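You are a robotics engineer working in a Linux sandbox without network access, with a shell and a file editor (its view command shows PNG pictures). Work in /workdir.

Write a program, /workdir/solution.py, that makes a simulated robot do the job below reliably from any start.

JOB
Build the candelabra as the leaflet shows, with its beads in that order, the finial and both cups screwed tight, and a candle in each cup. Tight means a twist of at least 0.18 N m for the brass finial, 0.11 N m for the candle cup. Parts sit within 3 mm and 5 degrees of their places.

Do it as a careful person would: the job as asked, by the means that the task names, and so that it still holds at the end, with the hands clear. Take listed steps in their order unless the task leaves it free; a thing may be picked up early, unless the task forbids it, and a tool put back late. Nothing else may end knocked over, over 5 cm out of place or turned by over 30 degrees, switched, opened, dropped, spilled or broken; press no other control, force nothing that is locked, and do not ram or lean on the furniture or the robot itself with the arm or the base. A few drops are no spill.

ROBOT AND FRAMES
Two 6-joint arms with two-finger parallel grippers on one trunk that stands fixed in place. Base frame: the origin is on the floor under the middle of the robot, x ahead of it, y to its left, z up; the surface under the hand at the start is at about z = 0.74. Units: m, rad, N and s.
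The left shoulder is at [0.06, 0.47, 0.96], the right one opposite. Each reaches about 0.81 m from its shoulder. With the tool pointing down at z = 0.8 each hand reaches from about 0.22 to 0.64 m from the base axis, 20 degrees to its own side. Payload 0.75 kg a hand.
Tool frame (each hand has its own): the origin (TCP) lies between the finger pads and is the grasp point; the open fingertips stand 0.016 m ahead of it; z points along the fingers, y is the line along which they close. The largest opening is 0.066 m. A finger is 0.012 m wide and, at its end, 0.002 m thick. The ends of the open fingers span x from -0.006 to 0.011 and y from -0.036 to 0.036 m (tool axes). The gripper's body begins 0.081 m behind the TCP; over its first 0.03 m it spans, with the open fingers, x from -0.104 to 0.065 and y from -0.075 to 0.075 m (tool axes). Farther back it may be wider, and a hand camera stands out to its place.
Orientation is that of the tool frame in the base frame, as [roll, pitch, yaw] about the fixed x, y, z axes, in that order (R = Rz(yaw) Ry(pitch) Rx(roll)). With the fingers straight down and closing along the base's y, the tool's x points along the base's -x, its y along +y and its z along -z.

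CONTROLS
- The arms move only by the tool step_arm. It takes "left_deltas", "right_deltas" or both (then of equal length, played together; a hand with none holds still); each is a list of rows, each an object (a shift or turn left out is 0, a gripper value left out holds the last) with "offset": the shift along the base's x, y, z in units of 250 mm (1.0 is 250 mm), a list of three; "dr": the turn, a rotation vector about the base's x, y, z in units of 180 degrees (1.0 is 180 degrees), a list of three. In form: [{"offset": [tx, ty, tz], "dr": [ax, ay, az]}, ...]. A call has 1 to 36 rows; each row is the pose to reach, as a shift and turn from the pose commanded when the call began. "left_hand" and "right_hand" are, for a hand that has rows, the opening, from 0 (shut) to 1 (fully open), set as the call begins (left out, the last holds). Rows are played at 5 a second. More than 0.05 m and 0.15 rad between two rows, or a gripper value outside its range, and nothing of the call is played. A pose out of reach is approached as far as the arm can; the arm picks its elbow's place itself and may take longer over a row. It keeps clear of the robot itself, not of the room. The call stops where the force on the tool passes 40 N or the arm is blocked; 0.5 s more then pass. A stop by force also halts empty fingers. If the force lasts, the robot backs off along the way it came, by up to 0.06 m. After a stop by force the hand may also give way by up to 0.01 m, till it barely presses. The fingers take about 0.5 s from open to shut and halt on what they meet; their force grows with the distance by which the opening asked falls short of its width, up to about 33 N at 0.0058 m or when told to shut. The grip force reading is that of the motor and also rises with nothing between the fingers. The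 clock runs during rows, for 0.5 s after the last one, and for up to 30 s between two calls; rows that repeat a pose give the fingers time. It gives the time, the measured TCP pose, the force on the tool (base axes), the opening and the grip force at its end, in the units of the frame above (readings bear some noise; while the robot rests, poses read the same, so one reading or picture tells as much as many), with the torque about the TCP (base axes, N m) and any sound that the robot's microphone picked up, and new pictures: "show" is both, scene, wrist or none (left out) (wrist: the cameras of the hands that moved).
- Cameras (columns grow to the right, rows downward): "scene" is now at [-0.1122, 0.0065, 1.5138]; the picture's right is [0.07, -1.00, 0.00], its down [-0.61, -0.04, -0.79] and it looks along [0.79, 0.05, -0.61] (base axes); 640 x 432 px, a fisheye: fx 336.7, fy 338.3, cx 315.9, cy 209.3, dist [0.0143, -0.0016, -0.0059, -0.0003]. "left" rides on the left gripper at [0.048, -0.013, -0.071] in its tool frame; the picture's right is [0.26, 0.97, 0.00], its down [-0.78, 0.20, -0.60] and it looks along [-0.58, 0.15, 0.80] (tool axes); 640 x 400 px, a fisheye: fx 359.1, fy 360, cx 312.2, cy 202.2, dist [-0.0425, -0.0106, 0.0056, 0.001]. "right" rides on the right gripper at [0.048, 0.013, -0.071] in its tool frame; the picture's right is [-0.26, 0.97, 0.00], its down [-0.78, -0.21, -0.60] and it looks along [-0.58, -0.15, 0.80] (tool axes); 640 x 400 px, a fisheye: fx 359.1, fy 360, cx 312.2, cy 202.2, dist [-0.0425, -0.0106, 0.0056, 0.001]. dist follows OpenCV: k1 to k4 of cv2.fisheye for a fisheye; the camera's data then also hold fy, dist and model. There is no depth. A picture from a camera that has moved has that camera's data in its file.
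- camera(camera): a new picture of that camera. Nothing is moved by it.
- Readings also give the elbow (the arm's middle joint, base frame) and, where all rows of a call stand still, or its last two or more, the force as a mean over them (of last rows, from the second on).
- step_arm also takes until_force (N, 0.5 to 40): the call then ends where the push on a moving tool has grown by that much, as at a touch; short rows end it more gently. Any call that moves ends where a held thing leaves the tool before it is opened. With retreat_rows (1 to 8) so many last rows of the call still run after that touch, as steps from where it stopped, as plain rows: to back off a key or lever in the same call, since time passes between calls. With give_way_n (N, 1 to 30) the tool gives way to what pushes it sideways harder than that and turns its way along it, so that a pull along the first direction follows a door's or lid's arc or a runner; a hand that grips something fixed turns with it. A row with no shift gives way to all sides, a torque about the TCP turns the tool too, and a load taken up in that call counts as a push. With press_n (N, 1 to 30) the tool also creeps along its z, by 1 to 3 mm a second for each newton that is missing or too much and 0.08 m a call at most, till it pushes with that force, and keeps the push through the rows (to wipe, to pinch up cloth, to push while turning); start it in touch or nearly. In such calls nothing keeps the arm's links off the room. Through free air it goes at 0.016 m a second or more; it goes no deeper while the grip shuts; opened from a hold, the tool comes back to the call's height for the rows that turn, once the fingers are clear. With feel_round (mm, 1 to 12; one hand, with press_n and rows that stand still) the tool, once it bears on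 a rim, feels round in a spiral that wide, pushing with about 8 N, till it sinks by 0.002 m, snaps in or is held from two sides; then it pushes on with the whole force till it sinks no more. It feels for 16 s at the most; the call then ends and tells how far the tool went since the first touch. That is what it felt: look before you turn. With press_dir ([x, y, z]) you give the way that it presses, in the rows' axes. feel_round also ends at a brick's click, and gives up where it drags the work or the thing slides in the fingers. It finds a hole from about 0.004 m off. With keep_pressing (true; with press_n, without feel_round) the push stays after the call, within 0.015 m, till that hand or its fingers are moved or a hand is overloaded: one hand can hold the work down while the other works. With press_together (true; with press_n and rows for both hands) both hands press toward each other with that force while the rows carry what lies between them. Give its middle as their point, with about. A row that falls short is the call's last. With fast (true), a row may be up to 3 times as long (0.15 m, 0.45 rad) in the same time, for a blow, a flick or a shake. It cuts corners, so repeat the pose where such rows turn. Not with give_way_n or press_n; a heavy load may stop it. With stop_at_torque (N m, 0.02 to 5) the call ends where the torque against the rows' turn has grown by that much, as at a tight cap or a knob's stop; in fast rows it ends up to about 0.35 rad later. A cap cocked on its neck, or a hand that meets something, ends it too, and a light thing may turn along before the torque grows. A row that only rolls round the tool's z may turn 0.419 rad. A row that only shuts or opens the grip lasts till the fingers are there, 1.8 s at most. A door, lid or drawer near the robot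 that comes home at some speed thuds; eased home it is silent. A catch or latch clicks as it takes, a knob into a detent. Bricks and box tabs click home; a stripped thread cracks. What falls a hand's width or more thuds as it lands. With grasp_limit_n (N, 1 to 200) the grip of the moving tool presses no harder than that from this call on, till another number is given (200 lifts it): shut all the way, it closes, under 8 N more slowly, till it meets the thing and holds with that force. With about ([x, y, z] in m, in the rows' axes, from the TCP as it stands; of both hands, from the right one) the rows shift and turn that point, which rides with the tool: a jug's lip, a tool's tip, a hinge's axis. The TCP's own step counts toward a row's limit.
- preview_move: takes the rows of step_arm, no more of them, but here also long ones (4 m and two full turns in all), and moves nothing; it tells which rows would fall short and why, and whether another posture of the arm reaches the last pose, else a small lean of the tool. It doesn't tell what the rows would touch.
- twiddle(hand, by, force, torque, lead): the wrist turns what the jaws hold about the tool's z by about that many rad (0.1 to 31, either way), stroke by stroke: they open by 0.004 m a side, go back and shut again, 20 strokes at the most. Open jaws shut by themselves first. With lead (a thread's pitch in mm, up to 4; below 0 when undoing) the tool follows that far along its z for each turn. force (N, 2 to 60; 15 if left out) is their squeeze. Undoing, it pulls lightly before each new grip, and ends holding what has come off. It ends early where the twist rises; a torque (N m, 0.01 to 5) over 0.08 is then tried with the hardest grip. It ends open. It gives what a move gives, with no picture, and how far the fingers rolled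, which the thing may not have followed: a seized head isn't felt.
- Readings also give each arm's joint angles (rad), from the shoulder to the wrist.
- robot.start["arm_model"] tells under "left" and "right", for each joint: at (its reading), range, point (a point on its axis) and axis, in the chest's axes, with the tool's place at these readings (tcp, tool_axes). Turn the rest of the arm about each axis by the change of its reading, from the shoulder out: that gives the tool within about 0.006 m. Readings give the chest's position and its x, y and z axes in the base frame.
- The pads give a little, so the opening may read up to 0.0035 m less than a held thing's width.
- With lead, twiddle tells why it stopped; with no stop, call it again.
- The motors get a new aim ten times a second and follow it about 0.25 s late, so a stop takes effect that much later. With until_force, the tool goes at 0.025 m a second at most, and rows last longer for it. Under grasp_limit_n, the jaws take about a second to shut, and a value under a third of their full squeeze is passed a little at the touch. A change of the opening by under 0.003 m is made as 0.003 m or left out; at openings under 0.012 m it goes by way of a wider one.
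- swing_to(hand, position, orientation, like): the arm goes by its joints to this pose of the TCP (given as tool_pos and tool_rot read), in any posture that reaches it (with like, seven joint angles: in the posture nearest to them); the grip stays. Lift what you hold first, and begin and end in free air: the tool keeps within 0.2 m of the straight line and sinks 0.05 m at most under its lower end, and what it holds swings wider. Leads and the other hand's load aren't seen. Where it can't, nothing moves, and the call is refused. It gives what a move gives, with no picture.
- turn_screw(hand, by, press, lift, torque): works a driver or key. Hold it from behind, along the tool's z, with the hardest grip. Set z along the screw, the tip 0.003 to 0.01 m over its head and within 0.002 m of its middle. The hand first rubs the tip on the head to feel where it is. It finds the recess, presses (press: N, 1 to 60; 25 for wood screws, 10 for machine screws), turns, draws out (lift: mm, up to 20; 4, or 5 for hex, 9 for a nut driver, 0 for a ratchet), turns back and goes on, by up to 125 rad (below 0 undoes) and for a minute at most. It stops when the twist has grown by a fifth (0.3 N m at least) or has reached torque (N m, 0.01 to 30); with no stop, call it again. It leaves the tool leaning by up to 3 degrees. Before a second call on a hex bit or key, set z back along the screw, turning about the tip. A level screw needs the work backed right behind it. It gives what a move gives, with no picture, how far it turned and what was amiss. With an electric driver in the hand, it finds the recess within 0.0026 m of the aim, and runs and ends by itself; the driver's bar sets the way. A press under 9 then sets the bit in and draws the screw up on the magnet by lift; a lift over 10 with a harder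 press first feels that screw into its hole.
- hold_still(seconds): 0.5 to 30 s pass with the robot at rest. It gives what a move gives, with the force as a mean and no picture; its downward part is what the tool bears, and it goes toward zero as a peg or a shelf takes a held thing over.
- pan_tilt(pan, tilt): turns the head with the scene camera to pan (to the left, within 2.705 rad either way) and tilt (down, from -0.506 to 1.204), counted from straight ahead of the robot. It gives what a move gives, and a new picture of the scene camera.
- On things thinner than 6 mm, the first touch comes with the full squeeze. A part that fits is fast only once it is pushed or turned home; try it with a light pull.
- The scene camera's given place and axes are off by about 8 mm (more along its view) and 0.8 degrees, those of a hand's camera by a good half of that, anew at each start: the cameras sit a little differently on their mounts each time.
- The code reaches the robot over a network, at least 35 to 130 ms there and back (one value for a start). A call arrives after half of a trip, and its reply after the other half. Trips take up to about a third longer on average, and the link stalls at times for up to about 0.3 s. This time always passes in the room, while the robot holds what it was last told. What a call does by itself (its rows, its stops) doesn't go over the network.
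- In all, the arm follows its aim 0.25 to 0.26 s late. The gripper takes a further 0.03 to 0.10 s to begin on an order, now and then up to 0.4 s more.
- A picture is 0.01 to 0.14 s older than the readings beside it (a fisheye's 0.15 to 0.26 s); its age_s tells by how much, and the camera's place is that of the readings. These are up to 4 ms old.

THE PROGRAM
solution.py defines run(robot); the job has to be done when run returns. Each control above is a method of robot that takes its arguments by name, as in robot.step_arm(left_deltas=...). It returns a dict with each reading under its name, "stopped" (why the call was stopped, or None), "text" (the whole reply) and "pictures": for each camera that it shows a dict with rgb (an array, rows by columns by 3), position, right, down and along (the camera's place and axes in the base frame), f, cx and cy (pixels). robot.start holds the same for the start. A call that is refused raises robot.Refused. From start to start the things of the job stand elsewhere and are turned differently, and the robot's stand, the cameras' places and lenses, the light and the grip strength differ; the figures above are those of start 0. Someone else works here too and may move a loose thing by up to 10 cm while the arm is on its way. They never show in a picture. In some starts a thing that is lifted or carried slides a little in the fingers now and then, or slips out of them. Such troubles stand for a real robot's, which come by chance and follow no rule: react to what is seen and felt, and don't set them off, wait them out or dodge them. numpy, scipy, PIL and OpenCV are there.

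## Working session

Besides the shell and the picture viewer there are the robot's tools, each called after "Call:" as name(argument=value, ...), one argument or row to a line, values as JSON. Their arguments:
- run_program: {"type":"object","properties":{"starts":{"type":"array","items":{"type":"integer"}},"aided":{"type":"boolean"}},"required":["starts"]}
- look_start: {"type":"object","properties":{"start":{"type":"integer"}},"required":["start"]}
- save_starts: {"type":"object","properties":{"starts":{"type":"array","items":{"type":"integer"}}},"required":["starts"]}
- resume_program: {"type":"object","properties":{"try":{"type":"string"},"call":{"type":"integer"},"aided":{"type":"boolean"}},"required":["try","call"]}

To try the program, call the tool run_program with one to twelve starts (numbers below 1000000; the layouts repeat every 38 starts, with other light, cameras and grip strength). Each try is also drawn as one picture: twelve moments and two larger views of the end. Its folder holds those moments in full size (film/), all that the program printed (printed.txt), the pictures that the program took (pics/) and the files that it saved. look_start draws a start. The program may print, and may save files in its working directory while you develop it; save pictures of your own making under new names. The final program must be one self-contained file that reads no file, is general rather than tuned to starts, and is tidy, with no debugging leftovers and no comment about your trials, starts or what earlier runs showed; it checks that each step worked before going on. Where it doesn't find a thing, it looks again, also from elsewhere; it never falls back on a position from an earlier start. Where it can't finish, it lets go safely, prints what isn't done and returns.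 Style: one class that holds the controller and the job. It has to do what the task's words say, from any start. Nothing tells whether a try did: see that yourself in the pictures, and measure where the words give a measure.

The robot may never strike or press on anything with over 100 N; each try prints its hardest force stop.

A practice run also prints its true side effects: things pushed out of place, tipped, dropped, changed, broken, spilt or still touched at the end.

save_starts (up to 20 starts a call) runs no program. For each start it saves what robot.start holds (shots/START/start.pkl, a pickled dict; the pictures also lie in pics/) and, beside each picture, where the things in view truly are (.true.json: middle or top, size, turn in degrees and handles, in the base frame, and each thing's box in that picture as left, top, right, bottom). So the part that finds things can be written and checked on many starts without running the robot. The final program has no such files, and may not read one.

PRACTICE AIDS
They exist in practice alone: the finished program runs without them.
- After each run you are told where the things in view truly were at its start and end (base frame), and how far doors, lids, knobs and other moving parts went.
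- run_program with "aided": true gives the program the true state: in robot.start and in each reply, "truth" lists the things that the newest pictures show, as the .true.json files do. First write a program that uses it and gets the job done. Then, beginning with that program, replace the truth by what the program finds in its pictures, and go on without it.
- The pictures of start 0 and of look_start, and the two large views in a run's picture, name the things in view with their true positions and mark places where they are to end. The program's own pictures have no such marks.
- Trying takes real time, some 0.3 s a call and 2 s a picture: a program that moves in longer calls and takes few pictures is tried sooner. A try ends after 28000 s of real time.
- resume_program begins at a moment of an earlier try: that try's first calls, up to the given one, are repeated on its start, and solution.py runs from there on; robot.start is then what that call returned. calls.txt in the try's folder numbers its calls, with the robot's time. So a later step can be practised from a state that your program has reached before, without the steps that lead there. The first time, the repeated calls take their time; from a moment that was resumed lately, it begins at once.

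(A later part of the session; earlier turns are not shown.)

```bash
cd /workdir && cat src/c_vision.py src/d_grips.py
```

```text
# ---------------------------------------------------------------- pictures

# Lowest and highest hue in degrees and least saturation, with the table taken as white.
HUES = {'blue': (197, 225, 0.25), 'teal': (168, 196, 0.25), 'green': (75, 135, 0.25), 'red': (-20, 14, 0.3),
        'brown': (5, 35, 0.25), 'brass': (35, 55, 0.4), 'wax': (38, 52, 0.35), 'wood': (25, 38, 0.3)}


def camera_pose(picture):
    axes = np.c_[picture['right'], picture['down'], picture['along']]
    return frame(Rotation.from_matrix(axes).as_matrix(), picture['position'])


def make_view(picture, camera):
    """A white-balanced picture with its lens."""
    rgb = picture['rgb'].astype(np.float32)
    view = Record(camera=camera, focal=np.array([picture['f'], picture['fy']]), masks={},
                  middle=np.array([picture['cx'], picture['cy']]), size=np.array(rgb.shape[1::-1]),
                  distortion=np.r_[picture['dist'][::-1], 1])
    pose = camera_pose(picture)
    pixels = np.mgrid[2:view.size[0]:4, 2:view.size[1]:4].reshape(2, -1).T
    x, y, _ = on_level(view, pose, pixels, TABLE).T
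    colours = rgb[pixels[:, 1], pixels[:, 0]]
    grey = (colours.max(1) > 60) & (colours.min(1) > 0.7 * colours.max(1))
    table = grey & (abs(x - 0.5) < 0.3) & (abs(y) < 0.7)
    white = np.median(next((colours[k] for k in (table, grey) if k.sum() > 100), colours), axis=0)
    view.rgb = cv2.GaussianBlur(rgb / np.maximum(white, 1), (0, 0), 0.7)
    hue, view.saturation, view.value = cv2.split(cv2.cvtColor(view.rgb, cv2.COLOR_RGB2HSV))
    view.hue = (hue + 60) % 360 - 60
    return view


def mask(view, colour):
    """How much each pixel looks like that colour, from 0 to 1."""
    if colour not in view.masks:
        hue, saturation, value = view.hue, view.saturation, view.value
        if colour == 'bore':
            like = ramp(value, 0.6, 0.05)
        elif colour == 'black':
            like = ramp(value, 0.3, 0.2) * ramp(saturation * value, 0.1, 0.06)
        elif colour == 'cream':
            warmth = (view.rgb[..., 0] - view.rgb[..., 2]) / (value + 0.01)
            like = ramp(value, 0.3, 0.45) * ramp(saturation, 0.45, 0.3) * ramp(warmth, 0, 0.07)
        else:
            low, high, least = HUES[colour]
            like = (ramp(hue, low - 2, low + 2) * ramp(hue, high + 2, high - 2)
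                    * ramp(saturation, least - 0.12, least + 0.12) * ramp(saturation * value, 0.05, 0.1))
        view.masks[colour] = like.astype(np.float32)
    return view.masks[colour]


def project(view, points):
    off_axis = np.hypot(points[..., 0], points[..., 1]) + 1e-12
    angle = np.arctan2(off_axis, points[..., 2])
    scale = angle * np.polyval(view.distortion, angle ** 2) / off_axis
    return view.middle + view.focal * points[..., :2] * scale[..., None]


def rays(view, pixels):
    flat = (pixels - view.middle) / view.focal
    angle = seen = norm(flat, axis=-1, keepdims=True) + 1e-12
    for _ in range(5):
        angle = seen / np.polyval(view.distortion, angle ** 2)
    return np.concatenate([flat / seen * np.sin(angle), np.cos(angle)], -1)


def on_level(view, pose, pixels, height):
    """Where the rays of these pixels meet a level plane."""
    way = rays(view, pixels) @ pose[:3, :3].T
    return pose[:3, 3] + way * (height - pose[2, 3]) / np.minimum(way[..., 2:], -1e-6)


def sample(image, pixels):
    return cv2.remap(image, pixels.astype(np.float32), None, cv2.INTER_LINEAR, borderMode=cv2.BORDER_REPLICATE)


def silhouette(view, piece, pose):
    """Evenly spaced points, in the camera's frame, on the outline of a piece, and its direction at each."""
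    points, centre = apply(pose, piece.points), apply(pose, piece.centre)
    facing = points @ (turn(z=bearing(centre)) @ turn(y=np.arccos(centre[2] / norm(centre))))[:3, :3]
    if centre[2] + piece.radius < 0.4 * norm(centre) or facing[:, 2].min() < 3 * MM:
        return np.zeros((0, 3)), np.zeros((0, 3))
    hull = cv2.convexHull((facing[:, :2] / facing[:, 2:] * 1000).astype(np.float32), returnPoints=False)[:, 0]
    corners = points[np.append(hull, hull[0])]
    depth = norm(corners, axis=1)
    arc = np.append(0, np.cumsum(norm(np.diff(corners / depth[:, None], axis=0), axis=1))) * view.focal[0]
    count = int(np.clip(arc[-1] / 3, 16, 160))
    part, index = np.modf(np.interp((np.arange(count) + 0.5) / count * arc[-1], arc, np.arange(len(arc))))
    index = index.astype(int)
    part = part * depth[index] / (part * depth[index] + (1 - part) * depth[index + 1])
    along = corners[index + 1] - corners[index]
    return corners[index] + part[:, None] * along, along


def entry(piece, pose, points, margin):
    """The share of the way from the camera to each point at which a piece is entered; infinite if missed."""
    back = inv(pose)
    normals, offsets = piece.faces[:, :3], piece.faces[:, 3]
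    rate = points @ back[:3, :3].T @ normals.T + 1e-12
    share = (margin - normals @ back[:3, 3] - offsets) / rate
    first, last = np.where(rate < 0, share, 0).max(1), np.where(rate > 0, share, np.inf).min(1)
    return np.where(first < last, first, np.inf)


def outline(view, own, others):
    """The visible outline of the pieces `own`; these and `others` are (piece, pose in the camera) pairs."""
    pieces = own + others
    centres = np.array([apply(pose, piece.centre) for piece, pose in pieces])
    depth = norm(centres, axis=1)
    span = np.arcsin(np.minimum([piece.radius for piece, _ in pieces] / depth, 1))
    apart = np.arccos(np.clip(centres @ centres.T / np.outer(depth, depth), -1, 1))
    pixel = depth / view.focal[0]
    found, whole = [], 0
    for i, (piece, pose) in enumerate(own):
        points, along = silhouette(view, piece, pose)
        whole += len(points)
        pixels = project(view, points)
        seen = ((pixels > 3) & (pixels < view.size - 4)).all(1) & (points[:, 2] > 0)
        if piece.colour == 'black':
            seen &= apply(inv(pose), points)[:, 2] > -20 * MM
        if piece.colour == 'bore':
            seen &= inv(pose)[2, 3] - piece.centre[2] > 0.4 * depth[i]
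        for k in np.flatnonzero(apart[i] < span + span[i] + 0.01):
            other, other_pose = pieces[k]
            if k != i and other.faces is not None and seen.any():
                limit = np.inf if other.colour == piece.colour else 1 - (1.5 * MM + 4 * pixel[k]) / depth[i]
                seen &= entry(other, other_pose, points, 1.5 * pixel[k]) >= limit
        if seen.sum() >= 3:
            way = project(view, points[seen] + along[seen] / 1000) - pixels[seen]
            normals = way[:, ::-1] * (1, -1) / (norm(way, axis=1, keepdims=True) + 1e-15)
            found.append((points[seen], pixels[seen], normals, [piece.colour] * seen.sum()))
    if not found:
        return None
    points, pixels, normals, colours = map(np.concatenate, zip(*found))
    return Record(points=points, pixels=pixels, normals=normals, colours=colours, share=len(points) / whole)


def own_colour(view, line, pixels):
    """For each outline point's row of pixels: how much they look like the piece that it lies on."""
    like = np.zeros(pixels.shape[:2])
    for colour in set(line.colours):
        chosen = line.colours == colour
        like[chosen] = sample(mask(view, colour), pixels[chosen])
    return like


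def edges(view, line, reach):
    """For each outline point: the distance outward to the best edge, its weight, and if the robot hides it."""
    steps = np.arange(-2 * reach - 6, 2 * reach + 7) / 2
    pixels = line.pixels[:, None] + line.normals[:, None] * steps[:, None]
    rgb, own, dark = sample(view.rgb, pixels), own_colour(view, line, pixels), sample(mask(view, 'black'), pixels)
    change = norm(rgb[:, 6:-4] - rgb[:, 4:-6], axis=2)
    inside, outside = np.maximum(own[:, :-12], own[:, 2:-10]), np.minimum(own[:, 12:], own[:, 10:-2])
    cream, bore, black = (line.colours[:, None] == name for name in ('cream', 'bore', 'black'))
    dark = dark * ~(bore | black)
    like = np.clip(inside - outside, 0, 1)
    like = np.where(cream, 0.7 * like + 0.3 * inside, np.where(bore, ramp(like, 0, 0.3), like))
    like *= 1 - np.maximum(dark[:, 12:], dark[:, 9:-3])
    here = change[:, 1:-1]
    score = like * here / (here + np.where(cream | bore, 0.03, 0.08))
    score *= (here >= change[:, 2:]) & (here >= change[:, :-2])
    steps, rows = steps[6:-6], np.arange(len(score))
    best = (score * (1 - 0.3 * (steps / reach) ** 2)).argmax(1)
    before, peak, after = (change[rows, best + k] for k in range(3))
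    distance = steps[best] + np.clip((after - before) / (2 * peak - before - after + 1e-9), -1, 1) / 4
    return distance, ramp(score[rows, best], 0.08, 0.35), dark[:, 2 * reach + 12] > 0.5


def best_shift(view, line, reach):
    """The shift in the picture that best puts the outline round the right colours."""
    step = 1 + reach // 15
    shifts = np.mgrid[-reach:reach + 1:step, -reach:reach + 1:step].reshape(2, -1).T
    pixels, across = line.pixels[:, None] + shifts, line.normals[:, None] * (1 + step)
    score = (own_colour(view, line, pixels - across) - own_colour(view, line, pixels + across)).mean(0)
    return shifts[(score - 0.05 * (norm(shifts, axis=1) / reach) ** 2).argmax()]


def lens_slopes(view, line):
    """Outward motion of the outline per error of the lens: its middle (2), its scale (2) and its blur."""
    return np.c_[line.normals, line.normals * (line.pixels - view.middle), np.ones(len(line.pixels))]


def slopes(view, line):
    """Outward motion of the outline, in pixels, per motion in the camera's frame (6) and lens error (5)."""
    pixels = project(view, line.points)
    rate = np.stack([((project(view, line.points + step) - pixels) * line.normals).sum(1)
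                     for step in np.eye(3) * 1e-6], 1) * 1e6
    return np.c_[rate, np.cross(line.points, rate), lens_slopes(view, line)]


# ---------------------------------------------------------------- grips (in mm)

def grip(height, depth, width, spare=16):
    """The pads meet a part `height` above its bottom and `depth` ahead of the TCP, and open by `spare`."""
    return Record(height=height * MM, depth=depth * MM, width=width * MM, opening=min(width + spare, 66) * MM)


GRIPS = {'foot': grip(125, 6, 8, 24), 'blue': grip(15, 9, 52), 'cream': grip(8.5, 11, 42), 'green': grip(19, 9, 38),
         'red': grip(12, 10, 32), 'arm': grip(5, 13, 29.5), 'finial': grip(11, 9, 24.7), 'dish': grip(11, 9, 54),
         'cup': grip(22, 8, 28.3), 'candle': grip(68, 6, 20)}
WIDEST = 0.066
PITCHES = (-0.25, 0.0, 0.2, 0.35, 0.5, 0.65, 0.8)


def hold(kind, pitch):
    """The pose, in the tool's frame, of an upright part that is gripped with the tool pitched outward."""
    return (shift(2.5 * MM * (kind not in ('finial', 'cup')), 0, GRIPS[kind].depth)
            @ DOWN @ turn(y=pitch) @ shift(z=-GRIPS[kind].height))


def gripper_balls(opening):
    """Balls (x, y, z, radius) in the tool's frame that fill the fingers, the body, both cameras and the wrist."""
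    half = opening / MM / 2
    one = [(-1, 1, 15, 1), (8, 1, 15, 1), (3, 2, 11, 3), (-3, 5, 2, 4), (8, 5, 2, 4), (-5, 8, -12, 6),
           (8, 8, -12, 6), (-9, 13, -28, 9), (9, 13, -28, 9), (-8, 16, -46, 13), (8, 16, -46, 13),
           (-12, 16, -68, 14), (12, 16, -68, 14)]
    balls = [(x, side * (half + y), z, r) for x, y, z, r in one for side in (-1, 1)]
    balls += [(x, y, -95, 14) for x in (-24, -8, 8, 24) for y in np.linspace(-64, 64, 9)]
    balls += [(52, y, -78, 15) for y in (-14, 14)]
    balls += [(x, y, z, 17) for x in (-50, -70, -88) for y in (-10, 10) for z in (-98, -125, -150)]
    balls += [(0, 0, z, 38) for z in (-135, -170, -200)]
    return np.array(balls) * MM
```

```bash
cd /workdir && cat src/e_filter.py
```

```text
# ---------------------------------------------------------------- the robot at work

def doubt(level, height, lean, spin=0.0):
    """Standard deviations of a pose: in mm across and along its z, in rad of lean and of spin."""
    return np.array([level * MM, level * MM, height * MM, lean, lean, spin])


class Builder:
    """The estimate of the scene, the control of both arms, and the job."""

    def __init__(self, robot):
        self.robot = robot
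        self.state, self.covariance = np.zeros(0), np.zeros((0, 0))
        self.things = []
        self.hands = [self.new_hand(name) for name in SHOULDERS]
        self.head = self.new_camera(None, np.eye(4), doubt(6, 12, 0.012, 0.012))
        self.reply = None
        self.read(robot.start)

    # ------------------------------------------------------------ the estimate

    def new_block(self, deviations):
        """Adds unknowns to the filter and gives their place in its state."""
        start = len(self.state)
        self.state = np.append(self.state, np.zeros(len(deviations)))
        self.covariance = block_diag(self.covariance, np.diag(np.square(deviations)))
        return slice(start, len(self.state))

    def reset_block(self, block, covariance):
        self.state[block] = self.covariance[block] = self.covariance[:, block] = 0
        self.covariance[block, block] = covariance

    def new_body(self, kind, parent, base, deviations, **more):
        return Record(number=len(self.state), kind=kind, parent=parent, base=base,
                      block=self.new_block(deviations), **more)

    def new_camera(self, parent, base, deviations):
        return self.new_body('camera', parent, base, deviations, lens=self.new_block([1.5, 1.5, 0.003, 0.003, 0.4]))

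    def new_hand(self, name):
        start = self.robot.start
        shoulder = self.new_body('shoulder', None, shift(*SHOULDERS[name]), doubt(4, 4, 0.005, 0.005))
        hand = self.new_body('hand', shoulder, None, [0.012] * 3 + [0.04] * 3, name=name, held=None,
                             sag=self.new_block([0, 0.001, 0.0015, 0.005, 0.005, 0]),
                             jitter=self.new_block(np.zeros(6)), anchored=False)
        tool = frame(Rotation.from_euler('xyz', start[name + '_tool_rot']).as_matrix(), start[name + '_tool_pos'])
        mount = inv(tool) @ camera_pose(start['pictures'][name])
        hand.camera = self.new_camera(hand, mount, doubt(3, 5, 0.005, 0.007))
        hand.fingers = [self.new_body('finger', hand, None, np.zeros(6), pieces=finger(side)) for side in (-1, 1)]
        return hand

    def new_thing(self, kind, pose, deviations):
        thing = self.new_body(kind, None, pose, deviations, pieces=SHAPES[kind])
        self.things.append(thing)
        return thing

    def read(self, reply):
        """Takes over the readings of a reply."""
        self.reply = reply
        for hand in self.hands:
            hand.angles = np.delete(reply[hand.name + '_joint angles'], 2) * JOINT_SIGNS[hand.name]
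            hand.torque = gravity(hand.angles)
            hand.gap = reply[hand.name + '_finger_gap']
            self.reset_block(hand.jitter, np.eye(6) * 0.0008 ** 2)
            for side, body in zip((-1, 1), hand.fingers):
                body.base = shift(y=side * hand.gap / 2)
        return reply

    def joint_errors(self, hand, torque):
        return self.state[hand.block] + self.state[hand.sag] * torque + self.state[hand.jitter]

    def pose(self, body):
        """Where a body truly is, in the base frame, as far as is known."""
        if body is None:
            return np.eye(4)
        if body.kind == 'hand':
            return self.pose(body.parent) @ chain(body.angles + self.joint_errors(body, body.torque))[-1]
        return self.pose(body.parent) @ body.base @ twist(self.state[body.block])

    def position(self, body):
        return self.pose(body)[:3, 3]

    def sensitivity(self, body):
        """How a body moves, in the base frame, with each unknown."""
        if body is None:
            return np.zeros((6, len(self.state)))
        rate = self.sensitivity(body.parent)
        if body.kind == 'hand':
            motions = adjoint(self.pose(body.parent)) @ screws(body.angles + self.joint_errors(body, body.torque))
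            rate[:, body.block] = rate[:, body.jitter] = motions
            rate[:, body.sag] = motions * body.torque
        else:
            rate[:, body.block] = adjoint(self.pose(body))
        return rate

    def attach(self, thing, parent, pose, deviations, pivot=0.0):
        """From now on the thing rides with `parent`; it may lean about a point at height `pivot`."""
        thing.parent, thing.base = parent, inv(self.pose(parent)) @ pose
        self.reset_block(thing.block, 0)
        self.loosen(thing, deviations, pivot)

    def loosen(self, thing, deviations, pivot=0.0):
        spread = adjoint(shift(z=pivot)) * deviations
        self.covariance[thing.block, thing.block] += spread @ spread.T

    # ------------------------------------------------------------ looking

    def expected_outline(self, view, thing):
        back = inv(self.pose(view.camera))
        own, others = [], []
        for body in self.things + (view.camera.parent.fingers if view.camera.parent else []):
            pose = back @ self.pose(body)
            (own if body is thing else others).extend((piece, pose) for piece in body.pieces)
        line = outline(view, own, others)
        if line is None or len(line.pixels) < 8:
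            return None
        line.pixels += line.normals * (lens_slopes(view, line) @ self.state[view.camera.lens])[:, None]
        return line

    def track(self, view, thing, enough=0.4):
        """Fits a thing's outline to a picture and keeps the result if enough of it is found.

        Gives the share of the visible outline that was found, or None if too little is in view.
        """
        line = self.expected_outline(view, thing)
        if line is None or line.share < 0.15:
            return None
        link = np.vstack([adjoint(inv(self.pose(view.camera))) @ (self.sensitivity(thing) - self.sensitivity(view.camera)),
                          np.eye(len(self.state))[view.camera.lens]])
        cross = self.covariance @ link.T
        prior, before, pull = link @ cross, self.state, np.zeros(11)

        def spread(covariance):
            return np.sqrt(max(np.einsum('ij,jk,ik->i', rates, covariance, rates).max(), 0))

        rates, left = slopes(view, line), prior
        if spread(prior) > 1.5:
            slide = np.linalg.lstsq(line.normals, rates, rcond=None)[0]
            gain = slide.T @ inv(slide @ prior @ slide.T + np.eye(2))
            pull = gain @ best_shift(view, line, int(min(3.5 * spread(prior), 70)))
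            left = prior - prior @ gain @ slide @ prior
        reach = int(np.clip(3 * spread(left), 3, 16))
        slack = 0.7 + 0.25 * MM * view.focal[0] / norm(line.points, axis=1).mean()
        for reach in (reach, (reach + 3) // 2, 3, 3, 2) if reach > 3 else (3, 2):
            self.state = before + cross @ pull
            line = self.expected_outline(view, thing)
            if line is None:
                self.state = before
                return None
            distance, quality, hidden = edges(view, line, reach)
            rates = slopes(view, line)
            measured = distance + rates @ prior @ pull
            common = np.c_[line.normals, np.ones(len(distance))] * 0.25 * slack
            for scale in (reach, max(reach / 2, slack)):
                weight = quality / (1 + (distance / scale) ** 2) ** 2 / (1.5 * slack) ** 2
                weighted = rates.T * weight
                weighted -= weighted @ common @ inv(np.eye(3) + common.T * weight @ common) @ (common.T * weight)
                gain = inv(np.eye(11) + weighted @ rates @ prior) @ weighted
                pull = gain @ measured
                distance = measured - rates @ prior @ pull
        self.state = before
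        if line.share * (1 - hidden.mean()) < 0.15:
            return None
        found = (quality * ramp(abs(distance), 2 * slack, slack))[~hidden].mean() * (pull @ prior @ pull < 40)
        if found >= enough:
            self.state = before + cross @ pull
            covariance = self.covariance - cross @ gain @ rates @ cross.T
            self.covariance = (covariance + covariance.T) / 2
        return found
```

```bash
cd /workdir && cat src/g_motion.py
```

```text
    # ------------------------------------------------------------ moving

    def call(self, control, **arguments):
        return self.read(getattr(self.robot, control)(**arguments))

    def joints_for(self, hand, pose):
        """The joint readings at which the tool truly has this pose."""
        angles = solve_joints(inv(self.pose(hand.parent)) @ pose)
        return angles - self.joint_errors(hand, gravity(angles))

    def anchor(self, hand):
        """Sets the command outright, since rows only count from it."""
        hand.command = hand.angles + lead(hand.angles, 0)
        hand.way = np.zeros(6)
        pose = hand.parent.base @ chain(hand.command)[-1]
        self.call('swing_to', hand=hand.name, position=pose[:3, 3].tolist(),
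                  orientation=Rotation.from_matrix(pose[:3, :3]).as_euler('xyz').tolist(),
                  like=list(self.reply[hand.name + '_joint angles']))
        hand.anchored = True

    def play(self, hand, commands, rest=0, **options):
        """Sends commanded joint angles as rows, and tells whether all were played in full."""
        poses = [chain(hand.command)[-1]]
        steps = [hand.command]
        for command in commands:
            move = untwist(inv(poses[-1]) @ chain(command)[-1])
            count = 1 + int(max(norm(move[:3]) / 0.044, norm(move[3:]) / 0.135))
            steps += list(np.linspace(steps[-1], command, count + 1)[1:])
            poses += [chain(step)[-1] for step in steps[-count:]]
        steps, poses = steps + steps[-1:] * rest, poses + poses[-1:] * rest
        for first in range(0, len(poses) - 1, 36):
            start = poses[first]
            rows = [{'offset': ((pose - start)[:3, 3] / 0.25).tolist(),
                     'dr': (untwist(pose @ inv(start))[3:] / np.pi).tolist()} for pose in poses[first + 1:first + 37]]
            reply = self.call('step_arm', **{hand.name + '_deltas': rows}, **options)
            hand.command = steps[first + len(rows)]
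            if reply['stopped'] or 'out of reach' in reply['text']:
                self.cast_off(hand)
                return False
        return True

    def cast_off(self, hand):
        """The robot has changed the command by itself, to about where the arm is."""
        hand.command, hand.way, hand.anchored = hand.angles + lead(hand.angles, 0), np.zeros(6), False

    def follow(self, hand, path, **options):
        """Moves through these joint readings, allowing for sag and friction."""
        last, commands = hand.angles, []
        extra = np.clip(hand.command - last - lead(last, hand.way), -0.012, 0.012)
        for angles in path:
            moves = abs(angles - last) > 0.0006
            way = np.where(moves, np.sign(angles - last), hand.way)
            extra = extra * (way == hand.way) * np.exp(-abs(angles - last) / 0.15)
            hand.way, last = way, np.where(moves, angles, last)
            commands.append(angles + lead(angles, way) + extra)
        return self.play(hand, commands, **options)

    def move(self, hand, goal, pace=0.012, **options):
        """Moves the tool along a straight line, by `pace` a row."""
        start = self.pose(hand)
        step = untwist(inv(start) @ goal)
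        count = 1 + int(max(norm(step[:3]) / pace, norm(step[3:]) / 0.08))
        return self.follow(hand, [self.joints_for(hand, start @ twist(step * (k + 1) / count)) for k in range(count)],
                           **options)

    def rise(self, hand, height, pace=0.012, **options):
        return self.move(hand, shift(z=height) @ self.pose(hand), pace, **options)

    def nudge(self, hand, step, rows=1, **options):
        """Shifts the command without turning it, which the arm follows most smoothly."""
        start = chain(hand.command)[-1]
        return self.play(hand, [solve_joints(shift(*np.multiply(step, (k + 1) / rows)) @ start) for k in range(rows)],
                         **options)

    def roll(self, hand, angle, pace=0.41, rest=0, **options):
        """Turns the tool about its own axis, and tells whether it got all the way."""
        count = 1 + int(abs(angle) / pace)
        axis = chain(hand.command)[-1][:3, 2]
        rows = [{'dr': (axis * angle * min((k + 1) / count, 1) / np.pi).tolist()} for k in range(count + rest)]
        reply = self.call('step_arm', **{hand.name + '_deltas': rows}, **options)
        hand.command = hand.command + (0, 0, 0, 0, 0, angle)
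        if reply['stopped'] or 'out of reach' in reply['text']:
            self.cast_off(hand)
            return False
        return True

    def push(self, hand):
        """The upward force on the tool, with some newtons of friction in it."""
        return self.reply[hand.name + '_wrist_force'][2]

    def guide(self, hand, body, mouth, depth, tolerance, force=6.0):
        """Eases the hand, or what it holds, down a funnel to the point `mouth` and `depth` past it.

        Tells whether it got there before it bore on something.
        """
        kick = np.zeros(2)
        for _ in range(45):
            miss, height = (mouth - self.position(body))[:2], (self.position(body) - mouth)[2]
            centred = norm(miss) < tolerance + 0.3 * max(height - 2 * MM, 0)
            if height < -depth and (centred or depth > 0):
                return True
            if self.push(hand) > force and height < 4 * MM:
                return False
            down = 1.2 * MM + 0.4 * max(height - 3 * MM, 0) if centred or height < -MM else -0.6 * MM * (height < 2 * MM)
            last, kick = kick, np.clip(miss, -0.7 * MM, 0.7 * MM)
            if not self.nudge(hand, np.append(0.45 * miss + kick - last, -down * (height > -depth))):
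                return False
        return False

    def settle(self, hand, goal, tolerance, pace=0.012):
        """Moves to a pose, and again for as long as the tool rests off it."""
        for _ in range(4):
            self.move(hand, goal, pace)
            if norm(self.position(hand) - goal[:3, 3]) < tolerance:
                break

    def set_opening(self, hand, opening, **options):
        self.play(hand, [], rest=2, **{hand.name + '_hand': min(opening / WIDEST, 1.0)}, **options)

    def travel(self, hand, goal, **options):
        """Goes to a pose through the air, high enough to clear whatever lies on the way."""
        if not hand.anchored:
            self.anchor(hand)
        shoulder = self.pose(hand.parent)
        ends = [solve_joints(inv(shoulder) @ pose) for pose in (self.pose(hand), goal)]
        count = 2 + int(norm((ends[1] - ends[0]) * (0.6, 0.4, 0.3, 0.2, 0.2, 0.15)) / 0.02)
        poses = np.array([shoulder @ chain(angles)[-1] for angles in np.linspace(*ends, count)])
        poses[:, 2, 3] = np.linspace(poses[0, 2, 3], poses[-1, 2, 3], count)
        balls = gripper_balls(hand.gap if hand.held else WIDEST)
        if hand.held:
            load = inv(self.pose(hand)) @ self.pose(hand.held)
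            balls = np.vstack([balls] + [np.append(apply(load, p.centre), p.radius) for p in hand.held.pieces])
        lifts = np.arange(0, 0.3, 0.015)
        room = np.array([self.clearance(shift(z=lift) @ poses, balls, hand.held) for lift in lifts])
        blocked = room < np.minimum(0.02, room.max(0))
        needed = (blocked * (lifts[:, None] + 0.015)).max(0)
        needed[[0, -1]] = 0
        heights = maximum_filter1d(poses[:, 2, 3] + needed, 3)
        heights = np.minimum(np.maximum.accumulate(heights), np.maximum.accumulate(heights[::-1])[::-1])
        if needed.any():
            poses[:, 2, 3] = heights
        corners = [self.pose(hand), *poses, goal]
        steps = [untwist(inv(a) @ b) for a, b in zip(corners, corners[1:])]
        length = np.cumsum([0] + [max(norm(s[:3]) / 0.035, norm(s[3:]) / 0.12) + 1e-6 for s in steps])
        marks = np.interp(np.linspace(0, length[-1], 2 + int(length[-1]))[1:-1], length, np.arange(len(length)))
        path = [corners[int(mark)] @ twist(steps[int(mark)] * (mark % 1)) for mark in marks] + [goal]
        return self.follow(hand, [self.joints_for(hand, pose) for pose in path], **options)

    def park(self, hand):
        side = np.sign(SHOULDERS[hand.name][1])
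        goal = shift(0.3, 0.56 * side, 1.05) @ turn(z=0.36 * side) @ DOWN
        if norm(self.position(hand) - goal[:3, 3]) > 0.04:
            self.travel(hand, goal)

    # ------------------------------------------------------------ planning

    def clearance(self, poses, balls, ignored=None):
        """For each tool pose: the least distance of the balls from all things, up to 3 cm."""
        centres = (poses[:, None, :3, :3] @ balls[:, :3, None])[..., 0] + poses[:, None, :3, 3]
        distance = np.full(centres.shape[:2], np.inf)
        for thing in self.things:
            if thing is ignored:
                continue
            local = apply(inv(self.pose(thing)), centres)
            for piece in thing.pieces:
                near = norm(local - piece.centre, axis=2) < piece.radius + balls[:, 3] + 0.03
                if piece.faces is not None and near.any():
                    outside = (local[near] @ piece.faces[:, :3].T + piece.faces[:, 3]).max(1)
                    distance[near] = np.minimum(distance[near], outside)
        return np.minimum((distance - balls[:, 3]).min(1), 0.03)

    def strain(self, hand, pose):
        """How awkward a tool pose is for an arm: 0 at ease, infinite out of reach."""
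        _, _, elbow, forearm, wrist, roll = solve_joints(inv(hand.parent.base) @ pose)
        if not (0.62 < elbow < 2.8 and abs(forearm) < 1.5 and 0.25 < wrist < 2.05 and abs(roll) < 2.7):
            return np.inf
        return 2 * ramp(elbow, 1.0, 0.62) ** 2 + ramp(wrist, 0.7, 0.3) ** 2 + 0.4 * abs(forearm) + 0.2 * abs(roll)

    def ways(self, hand, thing, place, lift, headings=None):
        """The best (cost, heading) for each pitch at which the hand can hold the thing at a place and above it."""
        outward = bearing(place[:3, 3] - SHOULDERS[hand.name])
        if headings is None:
            headings = outward + np.arange(-5, 6) * np.pi / 10
        options = []
        for pitch, heading in itertools.product(PITCHES, headings):
            pose = self.facing(place, heading) @ inv(hold(thing.kind, pitch))
            cost = max(self.strain(hand, pose), self.strain(hand, shift(z=lift) @ pose))
            if np.isfinite(cost):
                options.append((cost, pitch, heading, pose))
        best = {}
        if options:
            poses, balls = np.array([option[3] for option in options]), gripper_balls(GRIPS[thing.kind].opening)[6:]
            room = np.min([self.clearance(shift(z=z) @ poses, balls, thing) for z in np.linspace(0, lift, 3)], axis=0)
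            for (cost, pitch, heading, _), gap in zip(options, room):
                if gap > 2 * MM:
                    best[pitch] = min(best.get(pitch, (np.inf, 0)), (cost + 3 * ramp(gap, 0.015, 0) ** 2, heading))
        return best

    @staticmethod
    def facing(place, heading):
        """The place turned about its own z until its x has that heading."""
        return place @ turn(z=heading - bearing(place[:3, 0]))
```

```bash
cd /workdir && cat dev/exp_head.py dev/mk.sh dev/off.py dev/show.py
```

```text
import pickle,time
np.set_printoptions(precision=1,suppress=True,linewidth=200)
NAME={'candelabra foot':'foot','blue clay bead':'blue','cream clay bead':'cream','green clay bead':'green','red clay bead':'red','candelabra arm':'arm','drip dish':'dish','beeswax candle':'candle','brass finial':'finial','candle cup':'cup','candle block':'block'}
class X(Builder):
    log=[]
    def call(s,control,**k):
        r=Builder.call(s,control,**k); r['call']=(control,k); s.log.append(r); s.n=getattr(s,'n',0)+1; r['n']=s.n
        ex=[l for l in r['text'].split('\n') if not l.startswith(('time_s','left_','right_','chest','head pan','left joints allow','right joints allow','stops so far'))]
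        if ex: print('  #',s.n,ex)
        return r
    def snap(s,name):
        d={k:v for k,v in vars(s).items() if k not in('robot','reply')}; pickle.dump(d,open(f'snap_{name}.pkl','wb')); print('SNAP',name,'call',s.n,'t',s.reply['time_s'])
    def kind(s,k): return [t for t in s.things if t.kind==k]
    def true(s,t,r=None):
        c=[a for a in (r or s.reply).get('truth',[]) if NAME.get(a['name'])==t.kind]
        if c:
            a=min(c,key=lambda a:norm(a['centre'][:2]-s.position(t)[:2])); return a['centre'][:2],a['foot_top_z'],a['yaw'],a['tilt']
    def look(s,hand,tag=''):
        s.play(hand,[],rest=1,show='wrist'); r=s.reply; v=make_view(r['pictures'][hand.name],hand.camera); out={}
        if not hand.held and hand.gap>.06:
            for f in hand.fingers: s.track(v,f)
        for t in s.things:
            out[t.number]=s.track(v,t)
            if t is hand.held and (out[t.number] or 0)<.4:
                print('held lost',out[t.number]); s.loosen(t,doubt(3,3,.1),GRIPS[t.kind].height); out[t.number]=s.track(v,t)
        r['snap']=pickle.dumps({k:v for k,v in vars(s).items() if k in('state','things','hands','head')}); r['tag']=tag
        return out
    def begin(s):
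        for h in s.hands: s.park(h)
        r=s.call('pan_tilt',pan=0,tilt=.8)
        for k in SHAPES:
            for t in r['truth']:
                if NAME.get(t['name'])==k: s.new_thing(k,shift(*t['centre'][:2],t['foot_top_z'][0])@turn(z=np.radians(t['yaw'])),doubt(6,6,.07,.05) if k=='arm' else doubt(6,.5,.03) if k=='candle' else doubt(6,.1,.001,.05*(k=='block')))
        s.head.base=camera_pose(r['pictures']['scene']); v=make_view(r['pictures']['scene'],s.head)
        for t in s.things: s.track(v,t)
        for h in s.hands:
            g=np.sign(SHOULDERS[h.name][1])
            for x,y,z,hd,p in ((.3,.35,1.0,-.5,0),(.3,.12,.98,.3,0),(.45,.15,.98,-2,0),(.36,.2,.95,-.8,.4)):
                s.travel(h,shift(x,y*g,z)@turn(z=hd*g)@turn(y=-p)@DOWN); s.look(h,'survey')
            s.park(h)
    def pick(s,h,t,pitch,heading):
        for o in s.hands:
            if o is not h: s.park(o)
        g=GRIPS[t.kind]
        def goal():
            T=s.pose(t); hd=heading if t.kind!='arm' else heading+wrap(2*(bearing(T[:3,0])-heading))/2
            return s.facing(T,hd)@inv(hold(t.kind,pitch))
        s.travel(h,shift(z=.06)@goal(),**{h.name+'_hand':g.opening/WIDEST}); f=s.look(h,'above')[t.number]
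        if (f or 0)<.4:
            r=s.call('pan_tilt',pan=0,tilt=.8); print('not there',f,s.true(t),s.position(t)*1e3); return False
        s.move(h,shift(z=.012)@goal()); s.look(h,'near'); s.settle(h,goal(),1.5*MM,.005); s.trim(h,h,goal()[:3,3],.5*MM)
        e=untwist(inv(goal())@s.pose(h))*1e3; s.set_opening(h,0)
        T=s.pose(t) if t.kind=='arm' else s.facing(s.pose(t),heading); H=inv(s.pose(h))@T; H[1,3]-=apply(H,(0,0,g.height))[1]
        s.attach(t,h,s.pose(h)@H,doubt(1,1,.03,.03*(t.kind=='arm')),g.height); h.held=t
        s.rise(h,.035); f=s.look(h,'held')[t.number]
        print('pick',t.kind,h.name,pitch,'miss',e,'gap',h.gap,'found',f and round(f,2),'hold',s.state[t.block]*1e3,'sd',np.sqrt(np.diag(s.covariance)[t.block])*1e3,s.true(t))
        return True
    def over(s,h,seat,heading,entry):
        t=h.held
        goal=lambda z:s.facing(seat(),heading)@shift(z=z)@inv(s.pose(t))@s.pose(h)
        rel=lambda:untwist(inv(s.facing(seat(),heading))@s.pose(t))[:5]*1e3
        s.travel(h,goal(entry+.025)); s.loosen(t,doubt(.5,.5,.02),GRIPS[t.kind].height); s.look(h,'over')
        s.move(h,goal(entry+.012),.005); s.move(h,goal(entry+.005),.003); a=rel(); s.trim(h,t,seat()[:3,3]); b=rel(); s.look(h,'close'); c=rel(); s.trim(h,t,seat()[:3,3])
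        print(' over',a,b,c,rel(),s.true(t,[r for r in s.log if r['pictures']][-1]))
        return goal,rel
    def sink(s,h,seat,z,pace):
        return s.move(h,shift(*(apply(seat(),(0,0,z))-s.position(h.held)))@s.pose(h),pace)
    def release(s,h,parent,pose,up):
        t=h.held; s.set_opening(h,GRIPS[t.kind].opening); h.held=None; s.attach(t,parent,pose,doubt(1.5,2,.01,.05*(t.kind=='arm')) if parent else doubt(3,.1,.001))
        s.loosen(s.things[0],doubt(1,0,0)); s.rise(h,up); f=s.look(h,'after')
        print(' after',t.kind,f[t.number],s.state[t.block]*1e3,s.true(t),'foot',s.true(s.things[0]))
    def thread(s,t,parent,local,entry,pitch,hand=None,headings=None):
        seat=lambda:s.pose(parent)@local; best=None
        for h in s.hands:
            a=s.ways(h,t,s.pose(t),.05,bearing(s.pose(t)[:3,0])+np.array([0,np.pi]) if t.kind=='arm' else None); b=s.ways(h,t,seat()@shift(z=max(entry-.05,0)),min(entry,.05)+.015,headings)
            for p in set(a)&set(b):
                c=a[p][0]+b[p][0]+5*abs(p-pitch)
                if best is None or c<best[0]: best=(c,h,p,a[p][1],b[p][1])
        c,h,p,ha,hb=best
        assert s.pick(h,t,p,ha); goal,rel=s.over(h,seat,hb,entry)
        return h,seat,hb,goal,rel
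    def relay(s,t,h,spot):
        a=s.ways(h,t,s.pose(t),.05); seat=lambda:shift(*spot,TABLE); b=s.ways(h,t,seat(),.05); p=min(set(a)&set(b),key=lambda p:a[p][0]+b[p][0]+p)
        assert s.pick(h,t,p,a[p][1]); goal=lambda z:s.facing(seat(),b[p][1])@shift(z=z)@inv(s.pose(t))@s.pose(h)
        s.travel(h,goal(.03)); s.move(h,goal(.006)); s.sink(h,seat,-.003,.003); print(' down',s.position(t)*1e3); s.release(h,None,shift(*s.position(t)[:2],TABLE),.05)
    def bead(s,t,parent,local,entry,pitch,headings=None):
        h,seat,hb,goal,rel=s.thread(t,parent,local,entry,pitch,headings=headings)
        for k in range(3):
            s.sink(h,seat,entry-.012,.002); print(' in',rel(),entry*1e3,s.reply[h.name+'_wrist_force'])
            if rel()[2]<entry*1e3-5: break
            s.look(h,'blocked'); s.sink(h,seat,entry+.012,.005); s.loosen(t,doubt(.5,.5,.02),GRIPS[t.kind].height); s.sink(h,seat,entry+.004,.003); s.look(h,'again'); s.trim(h,t,seat()[:3,3])
        zs=np.arange(entry-.012,-.0041,-.002); room=s.clearance(np.array([goal(z) for z in zs]),gripper_balls(h.gap)[24:],t); z=zs[np.minimum.accumulate(room)>.004][-1]
        s.sink(h,seat,z,.005); print(' low',round(z*1e3),rel(),s.reply[h.name+'_wrist_force'])
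        s.release(h,parent,s.facing(seat(),hb),entry-z+.01)
def run(robot):
    s=X.__new__(X)
    if RESUME: vars(s).update(pickle.loads(SNAP)); s.robot=robot; s.read(robot.start)
    else: s.__init__(robot); s.log.append(robot.start)
    try: job(s,robot)
    finally: pickle.dump(s.log,open('log.pkl','wb'))
def reporter(s,h,t,seat):
    foot=s.things[0]; arm=s.kind('arm')[0]
    def st(tag,pic=True):
        r=s.reply; rel=np.r_[s.position(t)-seat()[:3,3],s.pose(t)[:2,2],s.position(h)-seat()[:3,3]]*1e3
        tr=s.robot.camera(camera='scene') if pic else None; s.n+=pic
        print(s.n,tag,rel,r[h.name+'_wrist_force'],r[h.name+'_torque'][2],h.gap,round(h.angles[5],2),r['time_s'],*([s.true(t,tr),s.true(foot,tr)[::2],s.true(foot,tr)[3],(s.true(arm,tr) or [0]*4)[2:]] if pic else []))
    return st
def screw(s,h,t,parent,local,st,n=12):
    foot=s.things[0]; g=GRIPS[t.kind]
    for k in range(n):
        ok=s.roll(h,2.7-h.command[5],stop_at_torque=.08); st('rolled')
        if not ok: break
        s.set_opening(h,g.opening)
        if h.held: h.held=None; s.attach(t,parent,s.pose(parent)@local,doubt(.3,1.5,.005))
        s.loosen(foot,doubt(1.5,0,0,.03)); s.loosen(t,doubt(0,.5,0)); t.base=t.base@shift(z=-.001)
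        s.roll(h,-2.7-h.command[5]); f=s.look(h,'stroke'); n0=s.n
        s.guide(h,h,apply(s.pose(t),(0,0,g.height+g.depth+.001)),0,.5*MM); s.set_opening(h,0); print('  found',f[t.number],'z',(s.position(t)[2]*1e3).round(1),s.n-n0,(s.position(h)-s.position(t))*1e3)
#!/bin/bash
# usage: mk.sh [snapfile] < job
cd /workdir; cat src/[a-g]_*.py dev/exp_head.py - > solution.py
if [ -n "$1" ]; then python -c "
import zlib,base64
print('RESUME=True\nimport zlib,base64\nSNAP=zlib.decompress(base64.b64decode(%r))'%base64.b64encode(zlib.compress(open('$1','rb').read())))" >> solution.py; else echo RESUME=False >> solution.py; fi
python -c "import solution"
# offline helpers
import pickle,sys,time,glob
exec(''.join(open(f).read() for f in sorted(glob.glob('/workdir/src/[a-x]_*.py'))))
np.set_printoptions(precision=1,suppress=True,linewidth=200)
NAME={'candelabra foot':'foot','blue clay bead':'blue','cream clay bead':'cream','green clay bead':'green','red clay bead':'red','candelabra arm':'arm','drip dish':'dish','beeswax candle':'candle','brass finial':'finial','candle cup':'cup','candle block':'block'}
def draw(b,view,z=2,things=None,flip=True):
    im=cv2.resize(np.clip(view.rgb[...,::-1]*185,0,255).astype(np.uint8),None,fx=z,fy=z,interpolation=cv2.INTER_CUBIC)
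    for t in things or b.things+(view.camera.parent.fingers if view.camera.parent else []):
        l=b.expected_outline(view,t)
        if l is None: continue
        e,w,hid=edges(view,l,3)
        for p,ee,ww in zip(l.pixels,e,w):
            cv2.circle(im,tuple((((p+.5)*z-.5)*8).round().astype(int)),6,(255,0,255) if ww>.3 and abs(ee)<1 else (255,255,0),-1,cv2.LINE_AA,3)
    return np.ascontiguousarray(im[::-1,::-1]) if view.camera.parent and flip else im
def montage(ims,cols,name='a'):
    h=max(i.shape[0] for i in ims); w=max(i.shape[1] for i in ims)
    ims=[np.pad(i,((0,h-i.shape[0]),(0,w-i.shape[1]),(0,0))) for i in ims]
    while len(ims)%cols: ims.append(ims[0]*0)
    cv2.imwrite(f'/workdir/view/{name}.png',np.vstack([np.hstack(ims[i:i+cols]) for i in range(0,len(ims),cols)]))
def load(path):
    b=Builder.__new__(Builder); vars(b).update(pickle.load(open(path,'rb'))); return b
def snapped(r):
    b=Builder.__new__(Builder); vars(b).update(pickle.loads(r['snap'])); return b
def shown(r,z=1):
    b=snapped(r); (c,p),=r['pictures'].items(); cam=b.head if c=='scene' else [h for h in b.hands if h.name==c][0].camera
    im=draw(b,make_view(p,cam),z); cv2.putText(im,f"{r['n']} {c[0]} {r.get('tag','')}",(5,20),0,.6,(0,0,255),2); return im
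# usage: show.py run cols zoom tag|n ...
exec(open('/workdir/dev/off.py').read())
L=pickle.load(open(glob.glob(f'/workdir/runs/{sys.argv[1]}*/log.pkl')[0],'rb')); sel=sys.argv[4:]
rg=[tuple(map(int,a.split('-'))) for a in sel if '-' in a]
montage([shown(r,float(sys.argv[3])) for r in L if 'snap' in r and (r.get('tag') in sel or str(r['n']) in sel or any(a<=r['n']<=b for a,b in rg))],int(sys.argv[2]))
```

View /workdir/start0/pics/000_scene.png

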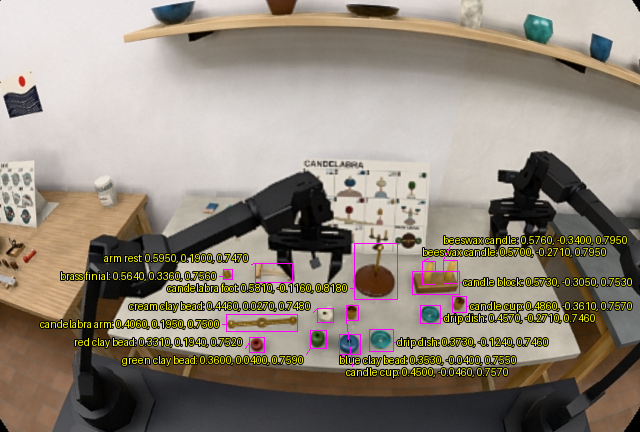

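```bash
cd /workdir && ls runs runs/017_start13 && cat dev/list.py && python dev/list.py | head -50
```

```text
runs:
003_start2
004_start2
005_start2
006_start2
007_start13
007_start20
007_start26
007_start3
007_start5
008_start13
009_start13
010_start13
011_start13
012_start13
013_start13
014_start13
015_start13
016_start13
017_start13

runs/017_start13:
calls.txt
film
film.png
log.pkl
pics
printed.txt
snap_tight.pkl
solution.py
import json,pickle,numpy as np,collections
A=collections.defaultdict(list)
for s in range(38):
    seen=[]
    for c in ('scene','left','right'):
        for a in json.load(open(f'shots/{s}/pics/000_{c}.true.json'))['things']:
            if not any(b['name']==a['name'] and b['centre']==a['centre'] for b in seen): seen.append(a)
    for a in seen: A[a['name']].append(a['centre']+[a['yaw'],a['tilt']]+a['size']+[s])
    f=[a for a in seen if a['name']=='candelabra foot'][0]; r=[a for a in seen if a['name']=='candelabra arm'][0]
    l=[a for a in seen if a['name']=='leaflet']
    print(s,len(seen),f['centre'][:2],f['yaw'],'arm',r['centre'],r['yaw'],r['tilt'],'leaf',(l[0]['centre'][:2],l[0]['yaw']) if l else None)
np.set_printoptions(precision=3,suppress=True,linewidth=150)
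for k,v in A.items():
    v=np.array(v); print(k,len(v),v.min(0)[:-1],v.max(0)[:-1])
0 15 [0.581, -0.116] 168.0 arm [0.406, 0.195, 0.75] 101.0 0 leaf None
1 15 [0.365, 0.057] -82.0 arm [0.492, 0.183, 0.754] -174.0 2 leaf None
2 16 [0.389, 0.007] 76.0 arm [0.466, 0.299, 0.753] 29.0 1 leaf ([0.724, -0.006], -86.0)
3 14 [0.473, -0.018] -92.0 arm [0.483, 0.403, 0.75] -171.0 0 leaf None
4 15 [0.492, 0.034] 43.0 arm [0.511, 0.34, 0.758] 0.0 8 leaf None
5 15 [0.46, 0.05] -90.0 arm [0.58, 0.101, 0.75] -73.0 0 leaf None
6 16 [0.48, -0.046] 152.0 arm [0.376, 0.417, 0.75] -85.0 0 leaf ([0.726, -0.042], -80.0)
7 15 [0.422, 0.024] -27.0 arm [0.391, 0.481, 0.75] 161.0 0 leaf None
8 16 [0.388, 0.072] 79.0 arm [0.541, 0.296, 0.75] -85.0 0 leaf ([0.716, 0.025], -100.0)
9 15 [0.575, -0.036] -38.0 arm [0.542, 0.366, 0.759] -62.0 6 leaf None
10 15 [0.373, -0.044] 133.0 arm [0.653, 0.264, 0.75] 85.0 0 leaf None
11 16 [0.42, -0.041] -22.0 arm [0.568, 0.242, 0.764] 106.0 0 leaf ([0.79, -0.152], -75.0)
12 16 [0.506, 0.103] -87.0 arm [0.347, 0.434, 0.75] 144.0 0 leaf ([0.71, -0.047], -90.0)
13 16 [0.421, 0.073] -54.0 arm [0.378, 0.439, 0.75] -101.0 0 leaf ([0.678, 0.01], -102.0)
14 16 [0.343, 0.159] -64.0 arm [0.523, 0.48, 0.764] -77.0 0 leaf ([0.731, 0.215], -94.0)
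15 16 [0.421, 0.043] -11.0 arm [0.394, 0.402, 0.75] -16.0 0 leaf ([0.654, -0.046], -101.0)
16 14 [0.449, 0.152] 92.0 arm [0.339, 0.473, 0.75] -149.0 0 leaf None
17 16 [0.5, 0.006] -178.0 arm [0.38, 0.441, 0.75] -146.0 0 leaf ([0.742, 0.203], -84.0)
18 16 [0.461, -0.057] 163.0 arm [0.43, 0.4, 0.75] 178.0 0 leaf ([0.709, 0.002], -101.0)
19 16 [0.518, -0.059] 71.0 arm [0.47, 0.158, 0.75] 78.0 0 leaf ([0.731, 0.096], -93.0)
20 16 [0.383, 0.012] 86.0 arm [0.539, 0.323, 0.764] 86.0 0 leaf ([0.679, -0.024], -89.0)
21 16 [0.258, -0.044] -133.0 arm [0.504, 0.159, 0.76] -102.0 6 leaf ([0.678, 0.074], -96.0)
22 16 [0.428, 0.142] -88.0 arm [0.399, 0.533, 0.75] 23.0 0 leaf ([0.719, 0.117], -83.0)
23 16 [0.452, 0.029] 175.0 arm [0.307, 0.28, 0.75] 175.0 0 leaf ([0.762, 0.071], -96.0)
24 14 [0.407, -0.079] 112.0 arm [0.521, 0.158, 0.759] 80.0 5 leaf None
25 16 [0.459, -0.013] 2.0 arm [0.485, 0.278, 0.764] -97.0 0 leaf ([0.719, -0.094], -91.0)
26 15 [0.481, -0.073] 76.0 arm [0.502, 0.22, 0.76] -98.0 6 leaf None
27 15 [0.525, -0.061] 76.0 arm [0.674, 0.263, 0.753] 1.0 2 leaf None
28 14 [0.507, 0.091] -93.0 arm [0.584, 0.426, 0.753] 156.0 2 leaf None
29 16 [0.366, 0.174] -3.0 arm [0.541, 0.265, 0.764] 85.0 0 leaf ([0.71, 0.005], -92.0)
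30 15 [0.502, 0.005] -178.0 arm [0.51, 0.272, 0.764] -103.0 0 leaf None
31 14 [0.45, 0.144] -5.0 arm [0.595, 0.244, 0.764] 78.0 8 leaf None
32 15 [0.538, 0.012] 178.0 arm [0.527, 0.399, 0.75] 3.0 0 leaf None
33 16 [0.429, 0.104] -124.0 arm [0.336, 0.493, 0.75] -110.0 0 leaf ([0.766, 0.04], -91.0)
34 15 [0.47, 0.158] 97.0 arm [0.656, 0.44, 0.753] -136.0 2 leaf None
35 15 [0.523, 0.122] -174.0 arm [0.333, 0.442, 0.75] 157.0 0 leaf None
36 16 [0.553, 0.138] 90.0 arm [0.51, 0.368, 0.754] -33.0 2 leaf ([0.735, 0.046], -91.0)
37 16 [0.465, 0.215] -2.0 arm [0.407, 0.516, 0.75] -50.0 0 leaf ([0.733, 0.15], -102.0)
candelabra foot 38 [   0.258   -0.116    0.818 -178.       0.       0.128    0.128    0.157] [  0.581   0.215   0.818 178.      0.      0.128   0.128   0.157]
blue clay bead 38 [   0.232   -0.125    0.755 -177.       0.       0.053    0.053    0.03 ] [  0.605   0.487   0.755 179.      0.      0.053   0.053   0.03 ]
cream clay bead 38 [   0.203    0.016    0.748 -178.       0.       0.044    0.044    0.016] [  0.624   0.508   0.748 155.      0.      0.044   0.044   0.016]
green clay bead 38 [   0.226   -0.055    0.759 -177.       0.       0.04     0.04     0.038] [  0.599   0.39    0.759 173.      0.      0.04    0.04    0.038]
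candelabra arm 38 [   0.307    0.101    0.75  -174.       0.       0.194    0.03     0.021] [  0.674   0.533   0.764 178.      8.      0.194   0.03    0.021]
red clay bead 38 [   0.232   -0.14     0.752 -174.       0.       0.034    0.034    0.024] [  0.613   0.492   0.752 171.      0.      0.034   0.034   0.024]
drip dish 76 [   0.232   -0.407    0.746 -178.       0.       0.056    0.056    0.012] [  0.693   0.23    0.746 179.      0.      0.056   0.056   0.012]
beeswax candle 76 [   0.392   -0.405    0.795 -130.       0.       0.022    0.022    0.098] [  0.663  -0.013   0.795 -63.      0.      0.022   0.022   0.098]
brass finial 38 [   0.218   -0.311    0.756 -176.       0.       0.026    0.026    0.031] [  0.738   0.422   0.756 178.      0.      0.026   0.026   0.031]
candle cup 76 [   0.218   -0.381    0.757 -178.       0.       0.031    0.031    0.034] [  0.721   0.27    0.757 174.      0.      0.031   0.031   0.034]
candle block 38 [   0.406   -0.37     0.753 -130.       0.       0.13     0.06     0.026] [  0.663  -0.048   0.753 -63.      0.      0.13    0.06    0.026]
arm rest 32 [   0.404    0.19     0.747 -121.       0.       0.112    0.06     0.014] [  0.626   0.43    0.747 -57.      0.      0.112   0.06    0.014]
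```

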